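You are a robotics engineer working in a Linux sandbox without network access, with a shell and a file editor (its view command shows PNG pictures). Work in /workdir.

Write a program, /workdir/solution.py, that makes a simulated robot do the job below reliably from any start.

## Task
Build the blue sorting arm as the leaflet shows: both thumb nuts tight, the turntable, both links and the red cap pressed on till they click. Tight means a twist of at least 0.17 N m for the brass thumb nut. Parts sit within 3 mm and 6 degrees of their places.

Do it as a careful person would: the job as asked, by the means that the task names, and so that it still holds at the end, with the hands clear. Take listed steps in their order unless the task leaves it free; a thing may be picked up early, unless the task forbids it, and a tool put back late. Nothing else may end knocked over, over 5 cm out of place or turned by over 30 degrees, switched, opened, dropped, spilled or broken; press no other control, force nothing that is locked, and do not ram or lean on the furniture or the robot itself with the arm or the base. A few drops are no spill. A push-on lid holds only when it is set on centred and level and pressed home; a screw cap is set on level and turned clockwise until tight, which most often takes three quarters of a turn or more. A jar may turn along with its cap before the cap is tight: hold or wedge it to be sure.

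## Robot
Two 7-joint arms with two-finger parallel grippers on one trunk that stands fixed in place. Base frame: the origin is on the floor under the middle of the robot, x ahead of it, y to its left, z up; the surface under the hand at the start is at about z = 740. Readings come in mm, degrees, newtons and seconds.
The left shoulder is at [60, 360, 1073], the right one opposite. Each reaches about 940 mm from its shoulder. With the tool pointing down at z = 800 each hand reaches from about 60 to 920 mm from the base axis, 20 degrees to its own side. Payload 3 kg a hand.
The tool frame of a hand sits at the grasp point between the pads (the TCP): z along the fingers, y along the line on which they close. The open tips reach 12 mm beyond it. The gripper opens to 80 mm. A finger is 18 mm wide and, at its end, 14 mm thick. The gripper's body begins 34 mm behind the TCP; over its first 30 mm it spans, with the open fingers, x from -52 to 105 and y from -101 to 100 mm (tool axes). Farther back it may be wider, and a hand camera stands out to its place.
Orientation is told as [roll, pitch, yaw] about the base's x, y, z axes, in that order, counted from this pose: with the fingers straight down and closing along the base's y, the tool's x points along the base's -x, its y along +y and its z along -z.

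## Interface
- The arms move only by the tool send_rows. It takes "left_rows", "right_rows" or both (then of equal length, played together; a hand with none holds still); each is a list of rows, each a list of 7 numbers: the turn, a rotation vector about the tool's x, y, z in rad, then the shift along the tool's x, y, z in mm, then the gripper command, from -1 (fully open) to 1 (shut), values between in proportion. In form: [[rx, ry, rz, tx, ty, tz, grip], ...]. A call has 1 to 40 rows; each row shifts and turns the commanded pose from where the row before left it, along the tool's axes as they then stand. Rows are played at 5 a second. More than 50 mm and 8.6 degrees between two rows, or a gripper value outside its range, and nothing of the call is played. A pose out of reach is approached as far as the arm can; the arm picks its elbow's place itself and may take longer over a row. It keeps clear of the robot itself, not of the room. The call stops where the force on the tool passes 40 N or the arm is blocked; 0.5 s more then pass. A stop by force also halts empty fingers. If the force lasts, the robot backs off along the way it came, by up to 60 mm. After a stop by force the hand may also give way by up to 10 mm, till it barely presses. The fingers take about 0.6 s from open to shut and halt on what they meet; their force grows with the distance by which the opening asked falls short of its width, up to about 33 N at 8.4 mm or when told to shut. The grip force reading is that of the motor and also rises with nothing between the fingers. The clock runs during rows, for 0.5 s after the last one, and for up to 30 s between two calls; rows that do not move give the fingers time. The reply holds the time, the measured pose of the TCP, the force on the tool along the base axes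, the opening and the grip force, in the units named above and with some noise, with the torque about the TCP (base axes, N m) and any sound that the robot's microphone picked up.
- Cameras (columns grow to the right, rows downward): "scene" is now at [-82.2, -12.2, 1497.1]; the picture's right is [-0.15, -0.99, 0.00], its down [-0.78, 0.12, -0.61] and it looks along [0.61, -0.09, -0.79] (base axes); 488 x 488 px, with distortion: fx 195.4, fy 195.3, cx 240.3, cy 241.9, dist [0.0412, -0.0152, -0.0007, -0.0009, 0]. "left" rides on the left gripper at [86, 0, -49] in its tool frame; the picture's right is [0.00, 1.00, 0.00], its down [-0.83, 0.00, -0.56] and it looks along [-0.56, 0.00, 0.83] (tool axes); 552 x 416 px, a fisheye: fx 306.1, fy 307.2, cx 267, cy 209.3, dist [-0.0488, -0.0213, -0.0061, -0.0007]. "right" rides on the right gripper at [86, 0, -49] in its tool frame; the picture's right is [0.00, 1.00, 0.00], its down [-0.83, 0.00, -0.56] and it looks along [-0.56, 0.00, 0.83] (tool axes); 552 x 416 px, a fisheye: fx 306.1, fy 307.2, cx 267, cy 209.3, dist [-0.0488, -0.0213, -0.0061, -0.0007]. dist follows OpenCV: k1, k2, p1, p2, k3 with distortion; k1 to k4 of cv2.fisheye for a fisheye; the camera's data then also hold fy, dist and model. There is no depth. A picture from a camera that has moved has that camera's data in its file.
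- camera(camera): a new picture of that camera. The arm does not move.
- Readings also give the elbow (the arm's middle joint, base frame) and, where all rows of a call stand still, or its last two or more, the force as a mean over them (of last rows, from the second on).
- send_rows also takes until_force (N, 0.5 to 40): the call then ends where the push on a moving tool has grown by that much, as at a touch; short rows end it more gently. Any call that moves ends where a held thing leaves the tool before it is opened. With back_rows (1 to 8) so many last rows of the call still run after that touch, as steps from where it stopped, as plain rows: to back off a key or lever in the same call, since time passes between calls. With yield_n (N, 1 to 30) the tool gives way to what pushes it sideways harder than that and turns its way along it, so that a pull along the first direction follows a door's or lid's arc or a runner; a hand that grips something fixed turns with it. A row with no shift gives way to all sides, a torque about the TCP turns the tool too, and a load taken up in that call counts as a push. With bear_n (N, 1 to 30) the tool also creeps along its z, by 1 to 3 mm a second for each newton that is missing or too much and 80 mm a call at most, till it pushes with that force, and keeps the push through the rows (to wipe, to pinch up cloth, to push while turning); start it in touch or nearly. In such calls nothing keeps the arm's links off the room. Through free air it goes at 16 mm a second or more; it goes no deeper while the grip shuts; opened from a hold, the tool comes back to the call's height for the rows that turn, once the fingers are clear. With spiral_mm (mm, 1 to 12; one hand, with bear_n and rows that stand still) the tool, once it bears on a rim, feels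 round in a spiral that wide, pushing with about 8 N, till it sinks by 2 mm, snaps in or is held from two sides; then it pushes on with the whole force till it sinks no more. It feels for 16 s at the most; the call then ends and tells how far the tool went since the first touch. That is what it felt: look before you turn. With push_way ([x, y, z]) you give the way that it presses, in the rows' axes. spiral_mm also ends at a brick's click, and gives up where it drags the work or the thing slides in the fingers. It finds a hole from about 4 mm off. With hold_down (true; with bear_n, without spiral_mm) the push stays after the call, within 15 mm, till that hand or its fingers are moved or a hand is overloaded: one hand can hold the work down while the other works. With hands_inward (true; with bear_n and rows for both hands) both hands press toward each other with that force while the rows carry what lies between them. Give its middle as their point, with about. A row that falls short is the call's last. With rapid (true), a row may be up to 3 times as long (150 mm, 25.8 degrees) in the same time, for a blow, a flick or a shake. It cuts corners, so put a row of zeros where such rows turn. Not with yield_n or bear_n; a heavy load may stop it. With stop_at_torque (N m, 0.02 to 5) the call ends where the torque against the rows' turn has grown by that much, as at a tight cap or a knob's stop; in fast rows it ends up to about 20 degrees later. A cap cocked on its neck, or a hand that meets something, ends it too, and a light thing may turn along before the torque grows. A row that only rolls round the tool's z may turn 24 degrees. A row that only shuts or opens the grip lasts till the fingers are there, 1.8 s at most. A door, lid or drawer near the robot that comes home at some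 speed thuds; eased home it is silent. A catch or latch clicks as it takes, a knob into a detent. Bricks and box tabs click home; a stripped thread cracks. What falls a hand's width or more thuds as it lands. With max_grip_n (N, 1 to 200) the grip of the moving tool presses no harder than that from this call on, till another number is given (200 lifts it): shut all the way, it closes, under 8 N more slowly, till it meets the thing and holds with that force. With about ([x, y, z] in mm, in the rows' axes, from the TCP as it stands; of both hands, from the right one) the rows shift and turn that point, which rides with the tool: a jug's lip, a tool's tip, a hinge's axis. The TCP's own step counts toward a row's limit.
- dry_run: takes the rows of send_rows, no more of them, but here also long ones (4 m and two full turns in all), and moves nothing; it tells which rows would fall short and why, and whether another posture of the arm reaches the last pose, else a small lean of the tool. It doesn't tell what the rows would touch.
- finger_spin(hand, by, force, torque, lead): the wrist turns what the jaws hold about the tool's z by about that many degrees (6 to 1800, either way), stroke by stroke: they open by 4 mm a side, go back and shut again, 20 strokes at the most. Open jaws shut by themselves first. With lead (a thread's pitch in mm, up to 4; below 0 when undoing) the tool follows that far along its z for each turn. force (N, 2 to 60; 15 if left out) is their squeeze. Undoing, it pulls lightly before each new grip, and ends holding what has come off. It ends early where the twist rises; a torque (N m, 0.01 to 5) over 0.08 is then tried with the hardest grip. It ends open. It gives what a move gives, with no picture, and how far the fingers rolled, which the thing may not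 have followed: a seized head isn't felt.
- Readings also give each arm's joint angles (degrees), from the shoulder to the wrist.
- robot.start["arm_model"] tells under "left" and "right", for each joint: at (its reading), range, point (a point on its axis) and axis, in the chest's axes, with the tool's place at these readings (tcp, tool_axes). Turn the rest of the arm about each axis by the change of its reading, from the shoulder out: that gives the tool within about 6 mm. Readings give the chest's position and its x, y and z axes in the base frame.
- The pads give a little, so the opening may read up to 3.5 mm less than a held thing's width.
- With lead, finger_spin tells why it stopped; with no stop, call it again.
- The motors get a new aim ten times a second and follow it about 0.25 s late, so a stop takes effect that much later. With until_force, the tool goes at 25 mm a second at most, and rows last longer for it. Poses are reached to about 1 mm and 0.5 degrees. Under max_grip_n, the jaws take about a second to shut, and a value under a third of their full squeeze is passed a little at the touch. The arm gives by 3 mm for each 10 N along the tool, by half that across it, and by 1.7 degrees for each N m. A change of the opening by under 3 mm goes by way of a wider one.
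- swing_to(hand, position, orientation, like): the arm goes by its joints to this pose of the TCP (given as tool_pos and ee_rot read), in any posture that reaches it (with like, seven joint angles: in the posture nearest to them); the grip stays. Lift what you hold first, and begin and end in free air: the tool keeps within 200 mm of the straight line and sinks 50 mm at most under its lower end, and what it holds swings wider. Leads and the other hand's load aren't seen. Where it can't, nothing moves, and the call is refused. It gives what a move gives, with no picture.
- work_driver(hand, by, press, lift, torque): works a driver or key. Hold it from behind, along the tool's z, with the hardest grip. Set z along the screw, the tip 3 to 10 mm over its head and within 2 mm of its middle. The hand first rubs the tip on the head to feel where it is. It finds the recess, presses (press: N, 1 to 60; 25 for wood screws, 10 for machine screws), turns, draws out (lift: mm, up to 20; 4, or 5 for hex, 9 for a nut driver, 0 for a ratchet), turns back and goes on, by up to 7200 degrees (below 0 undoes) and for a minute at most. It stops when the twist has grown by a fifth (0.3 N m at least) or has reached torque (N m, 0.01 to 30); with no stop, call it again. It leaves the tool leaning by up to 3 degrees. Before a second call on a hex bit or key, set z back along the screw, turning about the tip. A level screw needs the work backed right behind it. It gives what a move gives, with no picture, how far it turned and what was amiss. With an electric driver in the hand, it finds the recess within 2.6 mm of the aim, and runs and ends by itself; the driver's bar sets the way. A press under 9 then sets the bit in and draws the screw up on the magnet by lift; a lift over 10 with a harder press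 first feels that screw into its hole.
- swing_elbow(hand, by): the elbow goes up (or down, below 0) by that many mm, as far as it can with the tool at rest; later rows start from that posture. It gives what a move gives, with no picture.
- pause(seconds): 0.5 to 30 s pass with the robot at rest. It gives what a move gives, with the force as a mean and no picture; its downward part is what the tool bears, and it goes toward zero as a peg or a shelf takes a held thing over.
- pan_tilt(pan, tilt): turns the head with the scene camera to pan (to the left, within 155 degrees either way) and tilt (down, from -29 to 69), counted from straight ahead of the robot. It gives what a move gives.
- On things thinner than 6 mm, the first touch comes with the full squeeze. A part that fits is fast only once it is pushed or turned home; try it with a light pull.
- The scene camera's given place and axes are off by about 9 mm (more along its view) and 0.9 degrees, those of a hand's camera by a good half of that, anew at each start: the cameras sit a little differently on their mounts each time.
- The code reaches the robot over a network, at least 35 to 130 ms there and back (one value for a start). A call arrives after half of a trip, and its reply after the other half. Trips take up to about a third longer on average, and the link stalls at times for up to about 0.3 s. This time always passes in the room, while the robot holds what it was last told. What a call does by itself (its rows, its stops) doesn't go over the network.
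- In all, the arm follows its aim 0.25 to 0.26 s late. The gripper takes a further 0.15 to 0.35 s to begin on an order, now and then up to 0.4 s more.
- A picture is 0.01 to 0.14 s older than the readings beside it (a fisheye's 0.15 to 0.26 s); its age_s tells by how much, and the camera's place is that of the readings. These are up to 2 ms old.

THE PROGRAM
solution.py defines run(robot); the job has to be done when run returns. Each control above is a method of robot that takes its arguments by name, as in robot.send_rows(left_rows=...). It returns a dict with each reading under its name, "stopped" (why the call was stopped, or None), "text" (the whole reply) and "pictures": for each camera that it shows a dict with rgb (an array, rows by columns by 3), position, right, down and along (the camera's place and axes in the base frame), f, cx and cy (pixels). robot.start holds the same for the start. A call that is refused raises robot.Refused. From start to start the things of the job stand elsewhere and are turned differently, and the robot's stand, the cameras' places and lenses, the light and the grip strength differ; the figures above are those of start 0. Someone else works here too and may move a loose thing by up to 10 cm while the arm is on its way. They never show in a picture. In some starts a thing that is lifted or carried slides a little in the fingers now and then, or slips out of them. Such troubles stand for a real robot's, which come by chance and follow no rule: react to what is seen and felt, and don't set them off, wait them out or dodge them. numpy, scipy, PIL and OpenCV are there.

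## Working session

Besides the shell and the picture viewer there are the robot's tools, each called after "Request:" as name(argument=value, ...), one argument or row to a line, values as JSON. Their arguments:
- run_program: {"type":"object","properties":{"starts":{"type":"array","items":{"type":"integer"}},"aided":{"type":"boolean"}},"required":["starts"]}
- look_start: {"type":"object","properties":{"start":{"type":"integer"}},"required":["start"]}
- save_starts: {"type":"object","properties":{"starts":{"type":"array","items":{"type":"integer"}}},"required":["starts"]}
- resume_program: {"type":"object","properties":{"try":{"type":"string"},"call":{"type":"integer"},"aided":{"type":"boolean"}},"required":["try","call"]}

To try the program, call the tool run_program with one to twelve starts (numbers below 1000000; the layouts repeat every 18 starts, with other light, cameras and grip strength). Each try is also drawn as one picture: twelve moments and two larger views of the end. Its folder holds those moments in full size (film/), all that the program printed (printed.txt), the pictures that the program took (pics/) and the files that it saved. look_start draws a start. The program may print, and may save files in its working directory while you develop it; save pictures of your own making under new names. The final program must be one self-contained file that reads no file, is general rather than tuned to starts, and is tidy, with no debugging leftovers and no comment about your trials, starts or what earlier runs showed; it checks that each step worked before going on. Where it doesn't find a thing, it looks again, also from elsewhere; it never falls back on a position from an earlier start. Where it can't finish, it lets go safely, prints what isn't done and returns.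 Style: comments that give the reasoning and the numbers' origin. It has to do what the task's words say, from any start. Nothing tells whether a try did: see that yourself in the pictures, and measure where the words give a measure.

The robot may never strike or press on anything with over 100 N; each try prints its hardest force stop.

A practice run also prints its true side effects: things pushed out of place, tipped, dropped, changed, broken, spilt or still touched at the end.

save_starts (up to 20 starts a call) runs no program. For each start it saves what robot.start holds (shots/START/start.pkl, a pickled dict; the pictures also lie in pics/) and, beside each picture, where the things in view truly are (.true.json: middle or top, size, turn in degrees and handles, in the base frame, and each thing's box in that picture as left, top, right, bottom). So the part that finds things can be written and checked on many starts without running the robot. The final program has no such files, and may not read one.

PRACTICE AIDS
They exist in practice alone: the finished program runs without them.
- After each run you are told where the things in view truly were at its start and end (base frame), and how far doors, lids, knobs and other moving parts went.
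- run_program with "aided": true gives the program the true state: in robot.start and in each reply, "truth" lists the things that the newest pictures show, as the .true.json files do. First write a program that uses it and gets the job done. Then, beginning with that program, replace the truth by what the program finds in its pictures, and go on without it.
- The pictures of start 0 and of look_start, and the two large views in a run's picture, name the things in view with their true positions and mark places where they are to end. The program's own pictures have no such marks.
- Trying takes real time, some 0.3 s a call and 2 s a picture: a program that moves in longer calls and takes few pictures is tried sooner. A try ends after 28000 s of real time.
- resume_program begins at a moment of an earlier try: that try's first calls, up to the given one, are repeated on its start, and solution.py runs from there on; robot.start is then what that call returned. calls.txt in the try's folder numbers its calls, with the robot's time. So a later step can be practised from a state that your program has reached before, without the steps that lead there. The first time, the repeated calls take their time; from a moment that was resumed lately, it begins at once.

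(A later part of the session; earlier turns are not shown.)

```bash
cd /workdir && cat src/60* | head -c 29900
```

```text
# --------------------------------------------------------------------------------------------
# Looking
# --------------------------------------------------------------------------------------------

ALLOWED = np.array([3.0, 6.0])   # mm and degrees by which a part may be off its place, from the task


def pointing(place, yaw=0, pitch=0):
    """A tool pose with level fingers; a positive pitch lifts the camera."""
    return shift(place) @ spin(Z, yaw) @ spin(Y, pitch) @ POINTING_DOWN


class Eyes:
    """Takes the hand cameras where they see well, and keeps the room's things up to date."""

    def __init__(self, room):
        self.room = room
        self.active = room.arms[0]   # the arm at work; the other is parked
        self.build_views = []        # the latest pictures of the build

    def use(self, arm):
        self.park(self.room.other(arm))
        self.active = arm

    def park(self, arm):
        parking = self.room.parking(arm)
        if not arm.near(parking, 30, 10) and not self.room.travel(arm, parking):
            raise Trouble(f'the {arm.side} hand has no clear way out')

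    def picture(self, arm):
        rgb = arm.robot.camera(camera=arm.side)['pictures'][arm.side]['rgb']
        hands = [Thing(hand_shape(round(a.opening), a is arm), a.pose) for a in self.room.arms]
        return View(rgb, arm.camera, arm.pose, hands)

    def look(self, arm, points, distance, earlier=(), but=None, turned=0):
        """A picture of the points from about that distance, from another side than the earlier views.

        turned: by how much the hand should also be turned from those views.  None if there is no way.
        """
        room, camera, target = self.room, arm.camera, points.mean(0)
        # The fingers fill the lower third of the picture, so the target is put above the middle.
        spots = [apply(camera.mount, reach * camera.rays(camera.centre + pixel))
                 for pixel in ((0, -55), (-100, -40), (100, -40)) for reach in (distance, 1.35 * distance)]
        turns = [pointing(target, yaw, pitch) for yaw in range(-180, 180, 20) for pitch in (-35, -18, 0, 20)]
        tools = np.array([turn @ shift(-spot) for turn in turns for spot in spots])
        joints, spare = arm.chain.solve(tools)
        eyes = (tools @ camera.mount)[:, :3, 3]
        cost = (np.degrees(abs(joints - arm.joints)).sum(1) / 200 + np.maximum(20 - spare, 0) / 20
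                + 3 * np.log(norm(eyes - target)))
        for view in earlier:
            cost += np.maximum(45 - angle(eyes - target, view.eye - target), 0) / 12
            cost += np.maximum(turned - angle(tools[:, :3, 1], view.tool[:3, 1]), 0) / 20
        best = [i for i in np.argsort(cost) if spare[i] > 3]
        for batch in (np.array(best[i:i + 60]) for i in range(0, len(best), 60)):
            batch = batch[room.gaps(arm, tools[batch], joints[batch]) > 14]
            for i in batch:
                blocking = [t for t in room.things(but) if t is not room.board]
                blocking += [Thing(hand_shape(round(arm.opening), True), tools[i])]
                other = room.other(arm)
                blocking += [Thing(hand_shape(round(other.opening), False), other.pose)]
                cost[i] += 6 * hidden(points, eyes[i], blocking).mean()
            for i in sorted(batch, key=lambda i: cost[i])[:5]:
                if room.travel(arm, tools[i]):
                    return self.picture(arm)
        return None

    def close_views(self, points, distance, but=None, count=2, earlier=()):
        """The earlier pictures and some more of the points, all from different sides, by the arm that is better placed."""
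        def effort(arm):
            return abs(norm(points.mean(0) - arm.chain.shoulder) - 500) - 120 * (arm is self.active)

        views, count = [*earlier], len(earlier) + count
        for arm in sorted(self.room.arms, key=effort):
            self.use(arm)
            while len(views) < count and (view := self.look(arm, points, distance, views, but)):
                views.append(view)
            if len(views) == count:
                return views
        raise Trouble('there is no place to look from')

    def overviews(self, arm, places):
        """Pictures from high above the places, with the camera lifted so as to look nearly straight down."""
        self.use(arm)
        views = []
        for x, y in places:
            poses = [pointing((x - back, y, TABLE + 310), 0, pitch) for back, pitch in ((0, 15), (50, 0), (110, -15))]
            if any(self.room.travel(arm, pose) for pose in poses):
                views.append(self.picture(arm))
        return views

    def sweep(self, arm):
        """Overviews of the arm's half of the board and the table beside it."""
        side = np.sign(arm.chain.shoulder[1])
        return self.overviews(arm, apply(self.room.base.pose, [(-40, 330 * side, 0), (0, 60 * side, 0)])[:, :2])

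    def survey(self):
        """Find the base, calibrate both cameras on it, and find the parts."""
        room, views = self.room, []
        for thing in (room.base, *room.parts):
            thing.pose = None
        for arm in room.arms[::-1]:
            side = np.sign(arm.chain.shoulder[1])
            for place in ((560, 200 * side), (500, 0), (660, 60 * side), (450, 400 * side)):
                if room.base.pose is None:
                    views = self.overviews(arm, [place])
                    room.base.pose = seek_base(views) if views else None
        if room.base.pose is None:
            raise Trouble('the base is not to be found')
        self.follow_base()
        room.leaflet.pose = seek_leaflet(views, room.board.pose)
        close = []
        for arm in room.arms[::-1]:
            views += self.sweep(arm)
            # Views with the hand turned different ways tell the mount's error from the base's place.
            own = []
            while len(own) < 4 and (view := self.look(arm, room.base.marks + Z, 200, own, room.base, 60)):
                own.append(view)
            close += own
        cameras = [arm.camera for arm in room.arms]
        fit([room.base], views + close, [], (10, 10, 0.3, 0.1, 0.1, 3), (24, 18, 14, 10, 8, 6, 4, 3, 2, 2, 2),
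            cameras=cameras)
        if any(agreement(room.base, [v for v in views + close if v.camera is c], [])[0] < 0.6 for c in cameras):
            raise Trouble('the cameras do not agree on the base')
        self.follow_base()
        room.leaflet.pose = seek_leaflet(views, room.board.pose)
        self.build_views = close[-2:]

        racked = [part for part in room.parts if part.rack is not None]
        for part in racked:
            part.pose = room.board.pose @ part.rack
        for part in racked:
            if refine(part, nearest_views(views + close, part.middle, 4), room.things(part), (3, 3, 1, 3, 3, 3)) < 0.5:
                part.pose = None
        doubtful = []
        for part in sorted(room.lost(), key=lambda p: (p.kind.colour == 'steel', -p.shape.radius)):
            _, share, part.pose = self.candidates(part, views + close, room.board.middle, 520)[0]
            if part.pose is not None and share < 0.7:
                doubtful.append(part)
        for part in doubtful:
            self.measure(part)
        self.find_lost()

    def follow_base(self):
        self.room.board.pose = self.room.racks.pose = self.room.base.pose

    def candidates(self, part, views, middle, reach, floor=None):
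        """Poses that the views suggest for a part, as search gives them, the best first."""
        room, known, found = self.room, self.room.things(part), [(-math.inf, 0, None)]
        for place in patches(part.kind, views, known, room.board.pose, middle, reach, floor or TABLE + MAT):
            if not any(share > 0.65 and norm(apply(pose, part.shape.middle) - place) < part.shape.radius
                       for _, share, pose in found):
                found.append(search(part.kind, views, known, place, floor or room.floor(place)))
        return sorted(found, key=lambda f: -f[0])

    def find_lost(self):
        """Look for each lost part where it was last seen, then all over the table."""
        room, wide = self.room, []
        for part in room.lost():
            last = part.last_seen
            if last is not None:
                spot = np.array([*last[:2], TABLE + 20])
                views = self.close_views(spot + 40 * np.vstack([np.eye(3, 3), -np.eye(2, 3)]), 230, count=3)
                self.recheck(views)
                # A part that fell over the build may have come to rest on top of it.
                floors = [None] + [TABLE + h for h in (55, 85, 115) if norm(spot - room.base.middle) < 170]
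                found = sorted((f for floor in floors for f in self.candidates(part, views, spot, 200, floor)),
                               key=lambda f: -f[0])
                if self.confirm(part, found):
                    continue
            wide = wide or [view for arm in room.arms for view in self.sweep(arm)]
            part.missing = not self.confirm(part, self.candidates(part, wide, room.board.middle, 600))

    def confirm(self, part, candidates):
        for _, share, pose in candidates[:3]:
            if share > 0.35:
                part.pose = pose
                if self.measure(part):
                    return True
        return False

    def measure(self, part):
        """Take two close pictures of a loose part and fit its pose; False, and the part lost, if it isn't there."""
        room, kind, start = self.room, part.kind, part.pose
        views = self.close_views(part.marks, 130 + part.shape.radius, part)
        known, place, floor = room.things(part), part.middle, max(part.bottom, TABLE)
        if part.rack is not None:
            racked = room.board.pose @ part.rack
            if np.less(apart(kind.nearest(start, racked), racked, kind.centre), (6, 12)).all():
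                part.pose = racked
                if refine(part, views, known, (2, 2, 0.3, 1.5, 1.5, 2), racked) > 0.55:
                    return True
        part.pose = start
        refine(part, views, known, FREE, start)
        share, length = agreement(part, views, known)
        found = [search(kind, views, known, place, floor if floor > TABLE + 25 else room.floor(place))]
        if plausible(kind, part.pose, views, known):
            found.append((merit(share, length), share, part.pose))
        _, share, pose = max(found, key=lambda f: f[0])
        if share < 0.5:
            part.lose(place)
            return False
        # A part that is all but at rest on the floor is taken to be so, unless the pictures object.
        part.pose = kind.levelled(pose)
        part.pose = shift(0, 0, room.floor(part.middle) - part.bottom) @ part.pose
        if np.greater(apart(kind.nearest(part.pose, pose), pose, kind.centre), (3, 9)).any() \
                or refine(part, views, known, (3, 3, 0.05, 0.05, 0.05, 5)) < share - 0.04:
            part.pose = pose
        part.pose, part.missing = kind.rolled(part.pose), False
        return True

    def shown(self, part, views):
        """The share of a known part's edges that the views show about where it should be, and their length."""
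        trial, known = Thing(part.shape, part.pose), self.room.things(part)
        fit([trial], views, known, (3, 3, 0.7, 1.5, 1.5, 4), (4, 3, 2))
        return agreement(trial, views, known, 1.5)

    def check(self, view, part):
        """Just before a grip: are the part and its loose neighbours still where they were measured?"""
        room, measured = self.room, part.pose
        for other in room.parts:
            if other.pose is not None and not other.fitted and norm(other.middle - part.middle) < 170 \
                    and view.sees(other.marks).mean() > 0.7:
                share, length = self.shown(other, [view])
                if length > 60 and share < 0.35 and (other.kind.colour == 'steel' or colour_share(
                        other.kind, other.pose, [view], room.things(other)) < 0.4):
                    other.lose()
        if room.lost():
            raise Trouble(f'the {room.lost()[0].name} is not where it was')
        trial = Thing(part.shape, measured)
        share = refine(trial, [view], room.things(part), (3, 3, 0.3, 0.5, 0.5, 5))
        distance, turn = apart(part.kind.nearest(trial.pose, measured), measured, part.kind.centre)
        if share < 0.4 or distance > 2.5 or turn > 5:
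            raise Trouble('it has moved since it was measured')

    def recheck(self, views):
        """A part that only rests in its place can be knocked out by later work: verify any that the views miss."""
        for part in self.room.parts:
            if part.fitted and not part.fast:
                share, length = self.shown(part, views)
                if length > 200 and share < 0.45:
                    self.verify(part)

    def measure_build(self, views):
        """Fit the base and all that is on it as one body, since the board slides under some 14 N."""
        room, built = self.room, self.room.built()
        others, before = [t for t in room.things() if t not in built], [t.pose for t in built]
        found = []
        for play, reaches in ((2, (4, 3, 2, 2)), (12, (24, 16, 10, 6, 4, 3, 2, 2))):
            if not found or found[0][0] < 0.55:
                for thing, pose in zip(built, before):
                    thing.pose = pose
                fit(built, views, others, (play, play, 0.1, 0.05, 0.05, play / 3), reaches)
                found.append((agreement(room.base, views, built[1:] + others)[0] - play / 200, [t.pose for t in built]))
        for thing, pose in zip(built, max(found, key=lambda f: f[0])[1]):
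            thing.pose = pose
        if apart(room.base.pose, before[0])[0] > 3:
            for part in room.parts:
                if part in others and part.bottom > TABLE + MAT / 2:
                    part.pose = room.base.pose @ inv(before[0]) @ part.pose
        self.follow_base()

    def measure_mates(self, part, views):
        for mate in part.mates:
            fit([mate], views, self.room.things(mate), (1, 1, 0.3, 1, 1, 1), (3, 2, 2))

    def measure_hold(self, arm):
        """See how the part sits in the fingers; where it has slid, the other hand's camera looks too."""
        room, part, gripped = self.room, arm.part, arm.pose @ arm.hold
        views, known = [self.picture(arm)], room.things()
        part.pose = gripped
        share = refine(part, views, known, (1.5, 0.3, 1.5, 1, 3, 1), arm.pose)
        distance, turn = apart(part.kind.nearest(part.pose, gripped), gripped, part.kind.centre)
        if share < 0.5 or distance > 2 or turn > 3:
            other = room.other(arm)
            second = self.look(other, part.marks, 170 + part.shape.radius)
            self.park(other)
            views += [second] if second else []
            # It can only have turned between the pads and sunk along them; the less, the likelier.
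            closing, spread, found = arm.pose[:3, 1], (8, 0.5, 8, 2, 15, 2), []
            for turn, sunk in itertools.product((0, -13, 13, -26, 26, -42, 42), (0, 8, 16, 24)):
                trial = Thing(part.shape, shift(sunk * (closing * closing[2] - Z))
                              @ spin(closing, turn, arm.pose[:3, 3]) @ gripped)
                fit([trial], views, known, spread, (10, 7, 5, 3, 2), arm.pose)
                found.append((agreement(trial, views, known)[0] - abs(turn) / 500 - sunk / 200, trial))
            trials = [trial for _, trial in sorted(found, key=lambda f: -f[0])[:3]]
            found = [(refine(t, views, known, spread, arm.pose, 5) - np.dot(apart(t.pose, gripped, part.kind.centre),
                                                                            (1 / 250, 1 / 600)), t.pose) for t in trials]
            share, part.pose = max(found, key=lambda f: f[0])
        if share < 0.4:
            part.pose = gripped
        arm.hold = inv(arm.pose) @ part.pose
        views[0].hands.append(Thing(part.shape, part.pose))
        return views[0]

    def verify(self, part, raised=0):
        """Look whether a part sits in its place, or so many mm above it; one that doesn't counts as loose again."""
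        room, views = self.room, []
        part.fitted = False
        for leeway in (1, part.leeway):
            views = self.build_views = self.close_views(part.marks, 140 + part.shape.radius, part, earlier=views)
            self.measure_build(views)
            self.measure_mates(part, views)
            part.pose = goal = room.goal(part, raised)
            seen = refine(part, views, room.things(part), (2.5, 2.5, 2.5, 3, 3, 3), goal) > 0.45
            part.pose = part.kind.nearest(part.pose, goal)
            if seen and (room.off_goal(part, raised) < leeway * ALLOWED).all():
                part.fitted = True
                return True
        if not seen:
            part.lose(apply(goal, part.shape.middle))
        return False
```

```bash
cd /workdir && cat src/80* | head -c 29900
```

```text
# --------------------------------------------------------------------------------------------
# The job
# --------------------------------------------------------------------------------------------

PITCH = 1.0    # the nuts go down by 1 mm a turn
ATTEMPTS = 12  # carries for one part, stopovers included


class Job:
    def __init__(self, robot):
        self.room = Room([Arm(robot, side) for side in ('left', 'right')])
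        self.eyes = Eyes(self.room)
        self.twist = 0.25   # N m for the nuts: half as much again as the 0.17 that the task asks for

    def go(self, arm, pose):
        self.eyes.use(arm)
        if not self.room.travel(arm, pose):
            raise Trouble(f'the {arm.side} hand has no clear way there')

    def reach_for(self, arm, part, tool, width):
        """Bring the open fingers round a part, looking once more on the way."""
        arm.shunned.append(tool)
        arm.asked = width + SPARE
        self.go(arm, tool @ shift(-BACK * Z))
        try:
            self.eyes.check(self.eyes.picture(arm), part)
        except Trouble:
            arm.shunned.pop()
            raise
        arm.glide(tool @ shift(-4 * Z), 5, until_force=4)
        if not arm.stopped:
            arm.settle(tool @ shift(-4 * Z), 1.0)
            arm.glide(tool, 2, until_force=4)
        if not arm.near(tool, 3, 3):
            arm.glide(arm.aim @ shift(-BACK * Z))
            raise Trouble('the fingers met something on their way to it')
        arm.shunned.pop()

    def take(self, part, carry, out):
        _, arm, tool, pose, width, _ = carry
        self.reach_for(arm, part, tool, width)
        arm.open(0)
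        arm.send(still=2)
        # By the task, the opening may read up to 3.5 mm less than the width held.
        if not max(width - 4, 2) < arm.opening < width + 2:
            arm.shunned.append(tool)
            self.let_go(arm, width)
            raise Trouble(f'the fingers did not close on its {width:.0f} mm')
        # The pads have centred and squared it; the hand's miss remains along them.
        miss = untwist(inv(arm.pose) @ tool) * (1, 0, 1, 0, 1, 0)
        arm.part, arm.hold, arm.held_width = part, twist(miss) @ inv(tool) @ pose, arm.opening
        part.fitted = part.fast = False
        arm.glide(shift(out) @ arm.aim, 5, until_force=12)
        if arm.stopped:
            arm.shunned.append(tool)
            self.let_go(arm, width)
            raise Trouble('it is caught on something')

    def let_go(self, arm, width):
        if arm.part:
            arm.part.pose, arm.part = arm.pose @ arm.hold, None
        arm.open(width + SPARE)
        arm.send(still=1)
        arm.glide(arm.aim @ shift(-BACK * Z))

    def bring(self, arm, berths):
        """Carry the held part to just before a berth and look at it there; returns the berth and its pose in it."""
        for _ in range(3):
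            plan = berthing(self.room, arm, berths)
            if not plan:
                break
            berth, pose = plan
            hover = shift(-berth.way * (berth.lead + HOVER)) @ pose
            self.go(arm, hover @ inv(arm.hold))
            view = self.eyes.measure_hold(arm)
            if np.less(apart(arm.pose @ arm.hold, hover), (5, 5)).all():
                if berth.final:
                    self.eyes.measure_mates(arm.part, self.eyes.build_views + [view])
                return berth, pose
        raise Trouble('the hand can not bring it there as it is held')

    def seat(self, arm, entry, home):
        """Feel the held part along the way between two tool poses; returns how far short of the end it stays."""
        way = unit(home[:3, 3] - entry[:3, 3])

        def short():
            return (home[:3, 3] - arm.pose[:3, 3]) @ way

        arm.glide(entry, 5, until_force=4)
        if not arm.stopped:
            arm.settle(entry)
        for _ in range(4):
            arm.glide(shift(way * (short() + 2)) @ arm.aim, 2, until_force=3)
            before = short()
            if arm.clicked or before < 1.5:
                break
            # A plain push first: a spiral drags the work about when the part is already in its slot.
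            arm.bear(way, 6)
            if short() > max(before - 1.5, 2.5) and not arm.clicked:
                arm.bear(way, 6, spiral_mm=3)
            if short() > before - 1.5 or short() < 1.5:
                break
        return short()

    def press(self, arm, home, way):
        """Press a part that is on its shaft till it clicks."""
        if angle(way, -Z) < 45:
            for force in (8, 13, 18):
                if not arm.clicked:
                    arm.bear(way, force)
            return
        # Pushed from the side, the stack sways by some 4 mm and then is levered up, so that the shaft
        # no longer lines up.  So the pushes go past that sway, slope downward, and stay under the 14 N
        # at which the board slides.
        for depth, drop in ((4, 0.5), (6, 1.2), (7.5, 2), (3, 2.5), (8, 3)):
            if not arm.clicked and (depth < 4 or -arm.force @ way < 8):
                arm.glide(shift(depth * way - drop * Z) @ home, 2, until_force=7)
        arm.glide(home, 3)
        arm.settle(home, 1.5, 2)

    def insert(self, arm, berth, pose):
        """One go at sliding the held part into a berth; where it fails, the part is drawn back."""
        part = arm.part
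        entry = shift(-berth.way * (berth.lead + 3)) @ pose
        if berth.final:
            entry, pose = (part.kind.nearest(self.room.goal(part, back), pose) for back in (part.lead + 3, part.thread))
        entry, home = entry @ inv(arm.hold), pose @ inv(arm.hold)
        clicks, arm.clicked = berth.final and part.clicks, False
        short = self.seat(arm, entry, home)
        if clicks and short < 5:
            self.press(arm, home, berth.way)
        # Half of the shortest guided way, 6 mm, tells a part that is in from one that stands on the rim.
        if not (arm.clicked if clicks else short < 3):
            farthest = arm.pose
            arm.glide(shift(-3 * berth.way) @ farthest)   # the push ends first, lest that pass for a pull
            arm.glide(shift(-berth.way * HOVER) @ entry, 4, until_force=10)
            if not arm.stopped:
                return False
            arm.glide(farthest, 3, until_force=10)   # it holds against a pull, so it is on after all
        part.fast = clicks
        return True

    def lower(self, arm, pose):
        """Set the held part down by touch."""
        arm.glide(shift(4 * Z) @ pose @ inv(arm.hold), 4, until_force=3)
        if not arm.stopped:
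            arm.glide(shift(-HOVER * Z) @ arm.aim, 2, until_force=3)

    def put(self, arm, berths):
        """Put the held part in a berth and let go; True if that was its final place."""
        for _ in range(3):
            berth, pose = self.bring(arm, berths)
            if not berth.lead:
                self.lower(arm, pose)
            if not berth.lead or self.insert(arm, berth, pose):
                self.let_go(arm, arm.held_width + 0.5)
                return berth.final
        arm.part.balked = berth.final
        raise Trouble('it does not go in')

    def free_hands(self):
        for arm in self.room.arms:
            if arm.part:
                self.eyes.measure_hold(arm)
                self.put(arm, Planner(self.room, arm.part).anywhere())

    def tighten(self, nut):
        """Screw a nut down from straight above, with the fingertips 2 mm short of its underside."""
        room = self.room
        grips = Grips([shift(0, 0, 14.2) @ POINTING_DOWN], [24.5], [0])
        nut.pose = shift(0, 0, max(nut.pose[2, 3] - room.goal(nut)[2, 3], 0)) @ room.goal(nut)
        stations = [Station(room, arm, nut, grips, nut.pose @ NUT.alike, HOVER * Z) for arm in room.arms]
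        found = [(best[0] - 0.5 * (s.arm is self.eyes.active), s) for s in stations if (best := best_grip(grips, [s]))]
        if not found:
            raise Trouble('no hand reaches it from straight above')
        station = min(found, key=lambda f: f[0])[1]
        arm = station.arm
        self.reach_for(arm, nut, station.best(0)[0], 24.5)
        arm.settle(station.best(0)[0])
        # Fingers that roll without taking the nut along must not run down onto the clamp plate.
        lowest = room.goal(nut)[2, 3] + 12.3
        for _ in range(4):
            turns = min((arm.pose[2, 3] - lowest) / PITCH, 3)
            if turns > 0.3 and not arm.stopped:
                # A lighter squeeze slips on the tight nut before the twist is felt to rise.
                arm.read(arm.robot.finger_spin(hand=arm.side, by=360 * turns, force=30, torque=self.twist, lead=PITCH))
                arm.aim, arm.asked = arm.pose, arm.opening
        tight = 'torque asked for' in arm.stopped
        arm.glide(arm.aim @ shift(-BACK * Z))
        if not tight:
            self.twist = 0.21   # a weak grip may slip short of 0.25
            raise Trouble('it did not come tight')

    def attempt(self, part):
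        """One carry of the part, to its place or to a stopover."""
        eyes = self.eyes
        part.missing = False
        eyes.find_lost()
        if part.pose is None or not eyes.measure(part):
            raise Trouble('it is not to be seen')
        if not self.is_on(part):
            planner = Planner(self.room, part)
            carry = planner.next_carry()
            if not carry:
                raise Trouble('there is no grip on it')
            self.take(part, carry, planner.out)
            if not self.put(carry.arm, [carry.berth]):
                return
            if not eyes.verify(part, part.thread):
                raise Trouble('it does not sit in its place')
        if part.thread:
            part.fitted = False
            self.tighten(part)
            if not eyes.verify(part):
                raise Trouble('it is tight, but not down on the clamp plate')
        part.pose, part.fitted = part.kind.nearest(part.pose, self.room.goal(part)), True

    def is_on(self, part):
        """Whether a part needs no more carrying: a nut is on its stud, another in its place and clicked if it should."""
        if part.thread:
            off = apply(inv(self.room.goal(part)), part.pose[:3, 3])
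            return norm(off[:2]) < 4 and off[2] < part.thread + 3 and part.kind.steepness(part.pose) < 15
        return part.fast == part.clicks and (self.room.off_goal(part) < (part.leeway if part.fast else 1) * ALLOWED).all()

    def advance(self, part):
        """One step toward having a part in its place."""
        room, eyes = self.room, self.eyes
        self.free_hands()
        if part.balked:   # the fault may be with what it goes into
            part.balked = False
            if not all([eyes.verify(mate) for mate in part.mates]):
                raise Trouble('what it goes on is out of place')
        self.attempt(part)
        if part.fitted:
            for arm in room.arms:
                arm.shunned.clear()
            last = all(part.fitted for part in room.parts)
            eyes.recheck(eyes.close_views(room.base.marks + 60 * Z, 260) if last else eyes.build_views)

    def build(self):
        """Work on the first part that is not in its place, till none is left or one has used up its attempts."""
        attempts = collections.Counter()
        while (part := next((p for p in self.room.parts if not p.fitted), None)) and attempts[part] < ATTEMPTS:
            attempts[part] += 1
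            succeeds(part.name, self.advance, part)

    def finish(self):
        """Set down what is still held, and take both hands clear."""
        any(succeeds('setting down', self.free_hands) for _ in range(3))
        for arm in self.room.arms:
            any(succeeds('clearing the hands', self.eyes.park, arm) for _ in range(3))


def succeeds(what, action, *arguments):
    """Whether an action goes through.  After a Trouble, a refused call or any other fault the robot stands still."""
    try:
        action(*arguments)
    except Exception as fault:
        print(f'{what}: {fault}')
        return False
    return True


def run(robot):
    job = Job(robot)
    if any(succeeds('looking round', job.eyes.survey) for _ in range(3)):
        job.build()
    job.finish()
    left = [part.name for part in job.room.parts if not part.fitted]
    print('Not done: ' + ', '.join(left) if left else 'The sorting arm is built.')
```

```bash
cd /workdir && cat src/70* src/75*; cat dev/log.py; cat dev/ed.py
```

```text
# --------------------------------------------------------------------------------------------
# Choosing a grip
# --------------------------------------------------------------------------------------------

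BACK = 56.0    # drawn back by this, the fingertips are 10 mm clear of anything that fits before the palm
SPARE = 8.0    # by how much the fingers open wider than the part


class Grips:
    """Ways to hold a part: tool poses in the part's axes, with the width held and a cost."""

    def __init__(self, tools, widths, costs):
        self.tools, self.widths, self.costs = np.array(tools), np.array(widths, float), np.array(costs, float)

    def tilts(self, shape, poses, slack=0):
        """For each pose of the part and each grip, how far the hand leans; infinite if too far, or into the floor."""
        floor = min(Thing(shape, poses[0]).bottom, TABLE + MAT)
        ups, index = np.unique(poses[:, 2].round(5), axis=0, return_inverse=True)
        heights = (ups @ self.tools).swapaxes(0, 1)
        tilts = np.degrees(np.arccos(np.clip(-heights[..., 2], -1, 1)))
        fits = tilts < 76 + 5 * slack
        lowest = (heights[fits, :3] @ hand_corners(hand_boxes(0, 20)).T).min(1) + heights[fits, 3]
        fits[fits] = lowest > floor + 0.3 - slack
        return np.where(fits, tilts, np.inf)[index.ravel()]

    def usable(self, shape, poses):
        kept = np.isfinite(self.tilts(shape, poses)).any(0)
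        return Grips(self.tools[kept], self.widths[kept], self.costs[kept])


@functools.lru_cache(maxsize=None)
def all_grips(kind):
    """Each of the kind's holds, from every 15 degrees round its closing axis, with the pads more or less on it."""
    offsets = np.array(list(itertools.product((0, -3, 3, -5.5, 5.5, -8, 8), [0], (0, 2, 4, 6, 8, 10, 11.5))))
    plane = np.array(list(itertools.product(np.arange(-20.5, 21), [0], np.arange(-20.5, 21))))
    found = []
    for point, axis, width, cost in kind.holds:
        first = shift(point) @ align(Y, axis)
        faces = [kind.shape.inside(apply(first, plane + k * (width / 2 - 0.9) * Y)) for k in BOTH]
        contact = apply(first, plane[faces[0] & faces[1]])   # square millimetres where both pads would bear
        for turn, over in itertools.product(range(0, 360, 15), (0, 180)):
            tool = first @ spin(Y, turn) @ spin(Z, over)
            local = apply(inv(tool), contact) + offsets[:, None]
            areas = ((abs(local[..., 0]) < 9) & (abs(local[..., 2] - 0.5) < 11.5)).sum(1)
            found += [(tool @ shift(-offset), width, cost + 40 / (area + 5) + abs(offset) @ (0.22, 0, 0.07))
                      for offset, area in zip(offsets, areas) if area >= 10]
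    return Grips(*zip(*found))


class Station:
    """A place where the part is taken or set down, in any of some poses, with the cost of each grip there.

    out: the way the part goes from there, or comes.  Costs are first guessed from the tool's tilt,
    and only the promising ones are worked out.  A grip that is already taken is judged less strictly.
    """

    def __init__(self, room, arm, part, grips, poses, out, prices=0, taking=False):
        self.room, self.arm, self.part, self.grips, self.out, self.taking = room, arm, part, grips, out, taking
        self.poses, self.slack = poses, 2.0 * (arm.part is part)
        self.costs = grips.tilts(part.shape, poses, self.slack) / (40 if taking else 20) + np.reshape(prices, (-1, 1))
        for tool in arm.shunned:
            local = np.linalg.inv(poses) @ tool
            parallel = np.tensordot(local[:, :3, :3], grips.tools[:, :3, :3], [(1, 2)] * 2) > 2.85
            self.costs += 1.5 * parallel * (norm(local[:, None, :3, 3] - grips.tools[:, :3, 3]) < 12)
        self.known = np.isinf(self.costs)

    def points(self):
        return self.room.cloud(self.poses[:, :3, 3], 190 + 2 * self.part.shape.radius, self.part)

    def parked(self):
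        other = self.room.other(self.arm)
        return other.chain.solve(self.room.parking(other)[None])[0][0]

    def work_out(self, columns):
        """Replace the best guesses for some grips by their true costs."""
        rows = np.argsort(np.where(self.known[:, columns], np.inf, self.costs[:, columns]), 0)[:12]
        rows, columns = (a[~self.known[rows, columns]] for a in np.broadcast_arrays(rows, columns))
        self.known[rows, columns] = True
        for width in np.unique(self.grips.widths[columns]):
            which = self.grips.widths[columns] == width
            grips = self.grips.tools[columns[which]]
            self.costs[rows[which], columns[which]] += self.cost(self.poses[rows[which]] @ grips, grips, width)

    def cost(self, tools, grips, width):
        """The price of narrow gaps and of joints near their limits; infinite where the hand doesn't fit or reach."""
        room, chain = self.room, self.arm.chain
        costs, left = np.zeros(len(tools)), np.arange(len(tools))

        def charge(test, least, ample, price):
            nonlocal left
            if len(left):
                margin = test(left) + self.slack
                costs[left] += np.where(margin < least, np.inf, price * np.maximum(1 - margin / ample, 0))
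                left = left[margin >= least]

        opened, shut = hand_boxes(width, width + SPARE, BACK), hand_boxes(width, width)
        points = self.points[norm(self.points - tools[:, :3, 3].mean(0)) < 200 + np.ptp(tools[:, :3, 3], axis=0).max()]
        charge(lambda i: room.corner_gap(tools[i], hand_corners(opened)), 0.3, 2, 0.4)
        if self.taking:   # all of the part but the faces that are held
            charge(lambda i: hand_gap(grips[i], hand_boxes(width + 6, width + SPARE, BACK), self.part.shape.cloud), 1.2, 3, 1)
        charge(lambda i: hand_gap(tools[i], opened, points), 1.0, 6, 2)
        for share in (0.4, 1):
            charge(lambda i: hand_gap(shift(share * self.out) @ tools[i], shut, points), 1.0, 4, 1)
        joints = np.zeros((len(tools), 7))

        def reach(i):
            joints[i], spare = chain.solve(tools[i])
            ends = (tools[i] @ shift(-BACK * Z), shift(self.out) @ tools[i])
            return np.min([spare] + [chain.solve(end, joints[i])[1] for end in ends], 0)

        charge(reach, 4, 25, 2)
        charge(lambda i: room.link_gap(self.arm, joints[i], self.parked), 8, 25, 1)
        return costs + 0.6 * ((joints[:, 6] - chain.middle[6]) / chain.span[6]) ** 2

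    def best(self, column):
        """The tool's pose and the part's for a grip."""
        pose = self.poses[self.costs[:, column].argmin()]
        return pose @ self.grips.tools[column], pose


def best_grip(grips, stations, limit=math.inf):
    """The total cost and number of a grip within 0.5 of the cheapest, or None if there is none under the limit."""
    columns = np.arange(len(grips.costs))
    while True:
        totals = grips.costs + sum(s.costs.min(0) for s in stations)
        settled = np.all([s.known[s.costs.argmin(0), columns] for s in stations], 0)
        done, open_ = np.where(settled, totals, np.inf), np.where(settled, np.inf, totals)
        best = done.min(initial=math.inf)
        if open_.min(initial=math.inf) >= min(best - 0.5, limit):
            return (best, done.argmin()) if best < limit else None
        batch = np.argsort(open_)[:60]
        for station in stations:
            batch = batch[~settled[batch] & (grips.costs[batch] + sum(s.costs[:, batch].min(0) for s in stations) < limit)]
            station.work_out(batch)
# --------------------------------------------------------------------------------------------
# Planning a carry
# --------------------------------------------------------------------------------------------

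YAWS = np.array([spin(Z, yaw) for yaw in range(0, 360, 30)])
HOVER = 26.0   # room under a carried part when it is looked at, enough for one that has slid in the fingers

# pose: the part's, as the grip takes it, which may be any that looks alike.
Carry = collections.namedtuple('Carry', 'cost arm tool pose width berth')


class Berth:
    """Where a part is to be put: its poses there with their prices, the way in, and for how far it is guided."""

    def __init__(self, poses, prices=0, way=-Z, lead=0, final=False):
        self.poses, self.prices, self.way, self.lead, self.final = poses, prices, way, lead, final

    def station(self, room, arm, part, grips):
        return Station(room, arm, part, grips, self.poses, -self.way * (self.lead + HOVER), self.prices)


class Planner:
    """Plans for one part, as the room stands now."""

    def __init__(self, room, part):
        self.room, self.part, self.kind = room, part, part.kind
        # A link looks the same from both sides, but unless it has fallen it keeps facing as it was laid out.
        self.alike = self.kind.alike[:1 if self.kind is LINK and self.kind.steepness(part.pose) < 45 else None]
        goal = room.goal(part, part.thread)
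        self.home = Berth(goal @ self.alike, 0, goal[:3, :3] @ part.place[:3, :3].T @ part.way,
                          part.lead - part.thread, final=True)
        # The move that frees it: up, unless it is half way home.
        self.out = (HOVER + 20) * (-self.home.way if room.off_goal(part)[0] < part.lead + 2 else Z)

    def spots(self):
        """Level places on the board and beside it, with room for a leaning hand and in easy reach; near ones first."""
        room, radius = self.room, self.part.shape.radius
        grid = np.array(list(itertools.product(range(-200, 101, 10), range(-520, 481, 10), [0])), float)
        edge = (abs(grid - BOARD.middle) - (BOARD.high - BOARD.low) / 2)[:, :2].max(1)
        grid[edge > 0, 2] = -MAT
        grid = apply(room.board.pose, grid[(abs(edge) > radius + 10) & (grid[:, 0] > radius - 210)])
        grid = grid[room.slab_gap(grid + (radius + 5) * Z, False) > radius + 4]
        points = room.cloud(grid, 250, self.part)
        free = cKDTree(points[points[:, 2] > TABLE + MAT + 1, :2]).query(grid[:, :2])[0] - radius
        stretch = np.min([abs(norm(grid - arm.chain.shoulder) - 600) for arm in room.arms], 0)
        worth, found = np.where(free > 10, np.minimum(free, 110) - 0.2 * stretch, -np.inf), []
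        while len(found) < 4 and np.isfinite(worth.max()):
            found.append(grid[worth.argmax()])
            worth[norm(grid - found[-1]) < 150] = -np.inf
        return sorted(found, key=lambda spot: norm(spot - self.part.middle))

    def stopover(self, spot, rest, yaws=YAWS):
        """A berth on the floor.  The hand can't tilt far there, so the part may be let go leaning, if it falls back."""
        kind, leans = self.kind, [(X, 0)]
        corners, height = apply(rest, kind.shape.corners), apply(rest, kind.centre)[2]
        for toward in (X, -X, Y, -Y):
            tipping = math.degrees(math.atan((corners[corners[:, 2] < 0.5] @ toward).max() / height))
            leans += [(np.cross(Z, toward), lean) for lean in (8, 16, 24) if lean < 0.7 * tipping]
        poses = shift(spot) @ yaws[:, None] @ np.array([kind.grounded(spin(*lean) @ rest) for lean in leans])
        return Berth(poses.reshape(-1, 4, 4), np.tile([lean / 8 for _, lean in leans], len(yaws)))

    def rests(self, steepest):
        return sorted((r for r in self.kind.rests if self.kind.steepness(r) <= steepest), key=self.kind.steepness)

    def racks(self):
        return [] if self.part.rack is None else [Berth(self.room.board.pose @ self.part.rack @ self.alike, 1, lead=20)]

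    def uprighter(self, pose, spots):
        """Berths in which the part would stand clearly more upright than at a pose."""
        steepest = self.kind.steepness(pose) - 35
        return [self.stopover(spot, rest) for rest in self.rests(steepest) for spot in spots] + (self.racks() if steepest > 0 else [])

    def carry(self, pose, berths, limit=math.inf):
        """The cheapest carry from a pose to one of the berths, or None."""
        room, part, plan, poses = self.room, self.part, None, pose @ self.alike
        grips = all_grips(self.kind).usable(part.shape, poses)
        for arm in sorted(room.arms, key=lambda arm: norm(pose[:3, 3] - arm.chain.shoulder)):
            taking = Station(room, arm, part, grips, poses, self.out, taking=True)
            for berth in berths:
                if found := best_grip(grips, [taking, berth.station(room, arm, part, grips)], limit):
                    plan, limit = Carry(found[0], arm, *taking.best(found[1]), grips.widths[found[1]], berth), found[0] - 0.3
        return plan

    def detour(self, steepest):
        """A carry to a stopover, with the part so turned there that the next carry takes it home or more upright."""
        for rest, spot in itertools.product(self.rests(steepest), self.spots):
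            onward, plan, limit = [self.home, *self.uprighter(rest, [spot])], None, math.inf
            for yaws in [YAWS] if self.kind.round and abs(rest[2, 2]) > 0.99 else YAWS[:, None]:
                berth = self.stopover(spot, rest, yaws)
                if (first := self.carry(self.part.pose, [berth], limit - 3)) \
                        and (second := self.carry(berth.poses[0], onward, limit - first.cost)):
                    plan, limit = first, first.cost + second.cost - 0.5
            if plan:
                return plan
        return None

    def next_carry(self):
        """Straight home if a fair grip allows it; else to a place where the part stands more upright, or more freely."""
        pose, steepness = self.part.pose, self.kind.steepness(self.part.pose)
        return (self.carry(pose, [self.home], 9) or self.carry(pose, self.uprighter(pose, []), 9)
                or self.detour(steepness - 35) or self.carry(pose, [self.home])
                or self.carry(pose, self.uprighter(pose, self.spots)) or self.detour(steepness + 20))

    def anywhere(self):
        """Berths for the part in the fingers; at worst it is put down as it hangs, from a little height."""
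        berths = self.racks()
        hanging = self.kind.grounded(frame(self.part.pose[:3, :3]))
        for i, spot in enumerate(self.spots):
            for rest in self.kind.rests:
                berths.append(self.stopover(spot, rest))
                berths[-1].prices += i + self.kind.steepness(rest) / 20
            berths += [Berth(shift(spot + height * Z) @ YAWS @ hanging, 10 + i + height) for height in (0, 8, 20)]
        return berths


def berthing(room, arm, berths):
    """The cheapest (berth, part's pose there) for the part in the fingers, or None."""
    grips, plan, limit = Grips([inv(arm.hold)], [round(arm.held_width + 0.5)], [0]), None, math.inf
    for berth in berths:
        station = berth.station(room, arm, arm.part, grips)
        if found := best_grip(grips, [station], limit):
            limit, plan = found[0], (berth, station.best(0)[1])
    return plan
# ---- dev tail: logging and saving of views
import pickle, time, os, traceback, builtins
LOG = open('log.txt', 'w')
CLOCK = [0.0]; TRUTH = [None]
np.set_printoptions(suppress=True, linewidth=200, precision=1)
def log(*a):
    builtins.print(f'[{CLOCK[0]:6.1f}]', *a, file=LOG, flush=True)
def print(*a):
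    log('PRINT', *a); builtins.print(*a)
def p6(T):
    return None if T is None else np.r_[T[:3, 3], Rotation.from_matrix(T[:3, :3]).as_euler('xyz', degrees=True)].round(1)
def d6(T):
    return untwist(T) * np.repeat([1, 180 / math.pi], 3)
SHOTS = []
class Tap:
    def __init__(s, r): s.r = r; s.start = r.start; s.Refused = r.Refused; s.last = None; s.n = 0
    def __getattr__(s, k):
        f = getattr(s.r, k)
        def g(**kw):
            s.n += 1
            out = f(**kw)
            if k == 'camera': s.last = out
            CLOCK[0] = out.get('clock', CLOCK[0])
            if out.get('truth'): TRUTH[0] = out['truth']
            side = kw.get('hand') or ('left' if 'left_rows' in kw else 'right')
            opts = {a: b for a, b in kw.items() if a in ('until_force', 'bear_n', 'spiral_mm', 'yield_n', 'by')}
            if k != 'dry_run' and k != 'camera' and (out.get('stopped') or out.get('heard') or 'bear_n' in opts or 'by' in opts):
                log(f'      #{s.n}', opts, np.array(out[side + '_tool_pos']), 'F', np.array(out[side + '_force']), 'o', out[side + '_opening'],
                    str(out.get('stopped') or '').replace('the force on the tool changed by as much as was asked', 'touch')[:70].split(';')[0], 'HEARD ' + str(out['heard']) if out.get('heard') else '',
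                    out.get('fingers rolled', ''))
            if k == 'dry_run' and 'every row' not in out['text']: log('      dry', out['text'][:150])
            return out
        return g
WORDS = {'large servo': 'large servo', 'clamp plate': 'clamp', 'thumb nut': 'nut', 'turntable': 'turntable', 'side plate': 'side', 'small servo': 'small', 'bridge': 'bridge', 'link': 'link', 'electromagnet': 'electro', 'wooden head': 'head', 'forearm': 'forearm', 'red cap': 'cap'}
def true(part, pose=None):
    pose = part.pose if pose is None else pose
    ts = [t for t in TRUTH[0] or [] if WORDS[part.kind.name] in t['name']]
    if not ts or pose is None: return ''
    m = apply(pose, part.shape.middle); t = min(ts, key=lambda t: norm(m - t['centre']))
    return f"err {m - t['centre']} tilt {angle(pose[:3, 2], Z):.0f}/{t['tilt']} yaw {bearing(pose[:3, 0]):.0f}/{t['yaw'] + 90:.0f}"
def wrap(cls, name, before=None, after=None):
    f = getattr(cls, name)
    def g(self, *a, **k):
        if before: before(self, *a, **k)
        out = f(self, *a, **k)
        if after: after(out, self, *a, **k)
        return out
    setattr(cls, name, g)
def shot(v, self, arm):
    r = arm.robot.last; v.number = len(SHOTS)
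    SHOTS.append(dict(side=arm.side, call=arm.robot.n, tool=arm.pose, given=arm.camera.given, mount=arm.camera.mount, truth=r.get('truth'), tag=traceback.extract_stack()[-3].name + '/' + traceback.extract_stack()[-5].name,
                      pic={k: x for k, x in r['pictures'][arm.side].items() if k != 'rgb'}, arms=[(a.opening, a.pose) for a in self.room.arms], holds=[a.part and a.hold for a in self.room.arms],
                      flags=[(p.fitted, p.fast) for p in self.room.parts], poses=[t.pose for t in (self.room.base, self.room.board, self.room.racks, self.room.leaflet, *self.room.parts)]))
    pickle.dump(SHOTS, open('shots.pkl', 'wb'))
wrap(Eyes, 'picture', None, shot)
SHARES = []
_refine = refine
def refine(*a, **k):
    SHARES.append(_refine(*a, **k)); return SHARES[-1]
def surveyed(out, self):
    log('base', p6(self.room.base.pose), 'leaflet', p6(inv(self.room.base.pose) @ self.room.leaflet.pose))
    for p in self.room.parts:
        if p.rack is None or p.pose is None or p.kind is FOREARM: log('  ', p.name, p6(p.pose))
wrap(Eyes, 'survey', None, surveyed)
wrap(Eyes, 'measure', None, lambda out, s, p: log(f'  measure v{len(SHOTS) - 1}', p.name, out, f'{SHARES[-1]:.2f}', p6(p.pose), true(p)))
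wrap(Eyes, 'verify', None, lambda out, s, p, raised=0: log(f'  verify v{len(SHOTS) - 1}', out, f'{SHARES[-1]:.2f}', p.pose is not None and d6(inv(s.room.base.pose @ p.place) @ p.pose), true(p), 'base', p6(s.room.base.pose)[[0, 1, 5]]))
H = [None]
wrap(Eyes, 'measure_hold', lambda s, a: (H.__setitem__(0, a.hold), SHARES.clear()), lambda out, s, a: log(f'  hold v{len(SHOTS) - 1}', np.round(SHARES[-3:], 2).tolist(), 'change', np.r_[apply(a.hold, a.part.kind.centre) - apply(H[0], a.part.kind.centre), d6(a.hold @ inv(H[0]))[3:]], true(a.part)))
wrap(Eyes, 'find_lost', lambda s: s.room.lost() and log('  find', [(p.name, p.last_seen) for p in s.room.lost()]))
wrap(Job, 'advance', lambda s, p: log('==', p.name, f'#{s.room.arms[0].robot.n}'))
wrap(Job, 'take', lambda s, p, c, out: log('  take', c.arm.side, 'w', c.width, 'tcp', (inv(c.pose) @ c.tool)[:3, 3], 'tilt %.0f yaw %.0f cost %.1f' % (angle(c.tool[:3, 2], -Z), bearing(-c.tool[:3, 0]), c.cost),
                                          'home' if c.berth.final else f'STOPOVER {c.berth.poses[0][:3, 3]} steep {p.kind.steepness(c.berth.poses[0]):.0f}'),
     lambda out, s, p, c, o: log('  taken o', c.arm.opening, 'miss', d6(c.arm.hold @ inv(inv(c.tool) @ c.pose))))
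wrap(Job, 'seat', lambda s, a, entry, home: log('  seat at', p6(home @ a.hold), 'tilt %.0f' % angle(a.pose[:3, 2], -Z), f'#{a.robot.n}'),
     lambda out, s, a, entry, home: log(f'  seated short {out:.1f}', 'click' if a.clicked else '', d6(inv(home @ a.hold) @ a.pose @ a.hold)))
wrap(Job, 'press', None, lambda out, s, a, home, way: log('  pressed', 'click' if a.clicked else 'NO CLICK', d6(inv(home @ a.hold) @ a.pose @ a.hold)))
wrap(Job, 'insert', None, lambda out, s, a, berth, pose: out or log('  INSERT FAILED'))
wrap(Job, 'lower', None, lambda out, s, a, pose: log('  lowered', d6(inv(pose) @ a.pose @ a.hold), 'tilt %.0f' % angle(a.pose[:3, 2], -Z)))
wrap(Arm, 'swing', None, lambda out, s, q: log('      swing', s.side, out, np.degrees(q).round(), s.stopped))
wrap(Eyes, 'shown', None, lambda out, s, p, v: out[0] < 0.55 and out[1] > 60 and log('      shown', p.name, f'{out[0]:.2f} {out[1]:.0f}'))
def succeeds(what, action, *arguments):
    try: action(*arguments)
    except Exception as fault:
        print(f'{what}: {fault}')
        if not isinstance(fault, Trouble): log('Error', traceback.format_exc())
        return False
    return True
_play = Arm.play
def play(self, poses, **options):
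    _play(self, poses, **options)
    d = apart(self.pose, self.aim)
    if not options and (d[0] > 8 or d[1] > 4) and len(poses) < 40: log('      lag', self.side, len(poses), np.round(d, 1), np.degrees(self.joints).round())
Arm.play = play
_run = run
def run(robot):
    try: _run(Tap(robot))
    except Exception:
        log(traceback.format_exc()); builtins.print(traceback.format_exc()[-600:])
    log('end, cpu', round(time.process_time()), 'pictures', len(SHOTS))
def sub(f, old, new):
    f='/workdir/src/'+f if '/' not in f else f
    s = open(f).read()
    assert s.count(old) == 1, (f, old, s.count(old))
    open(f, 'w').write(s.replace(old, new))
def cut(f, a, b, new):
    f='/workdir/src/'+f if '/' not in f else f
    s = open(f).read(); assert s.count(a)==1,(f,a,s.count(a)); i = s.index(a); j = s.index(b, i) if b else len(s)
    open(f, 'w').write(s[:i] + new + s[j:])
```

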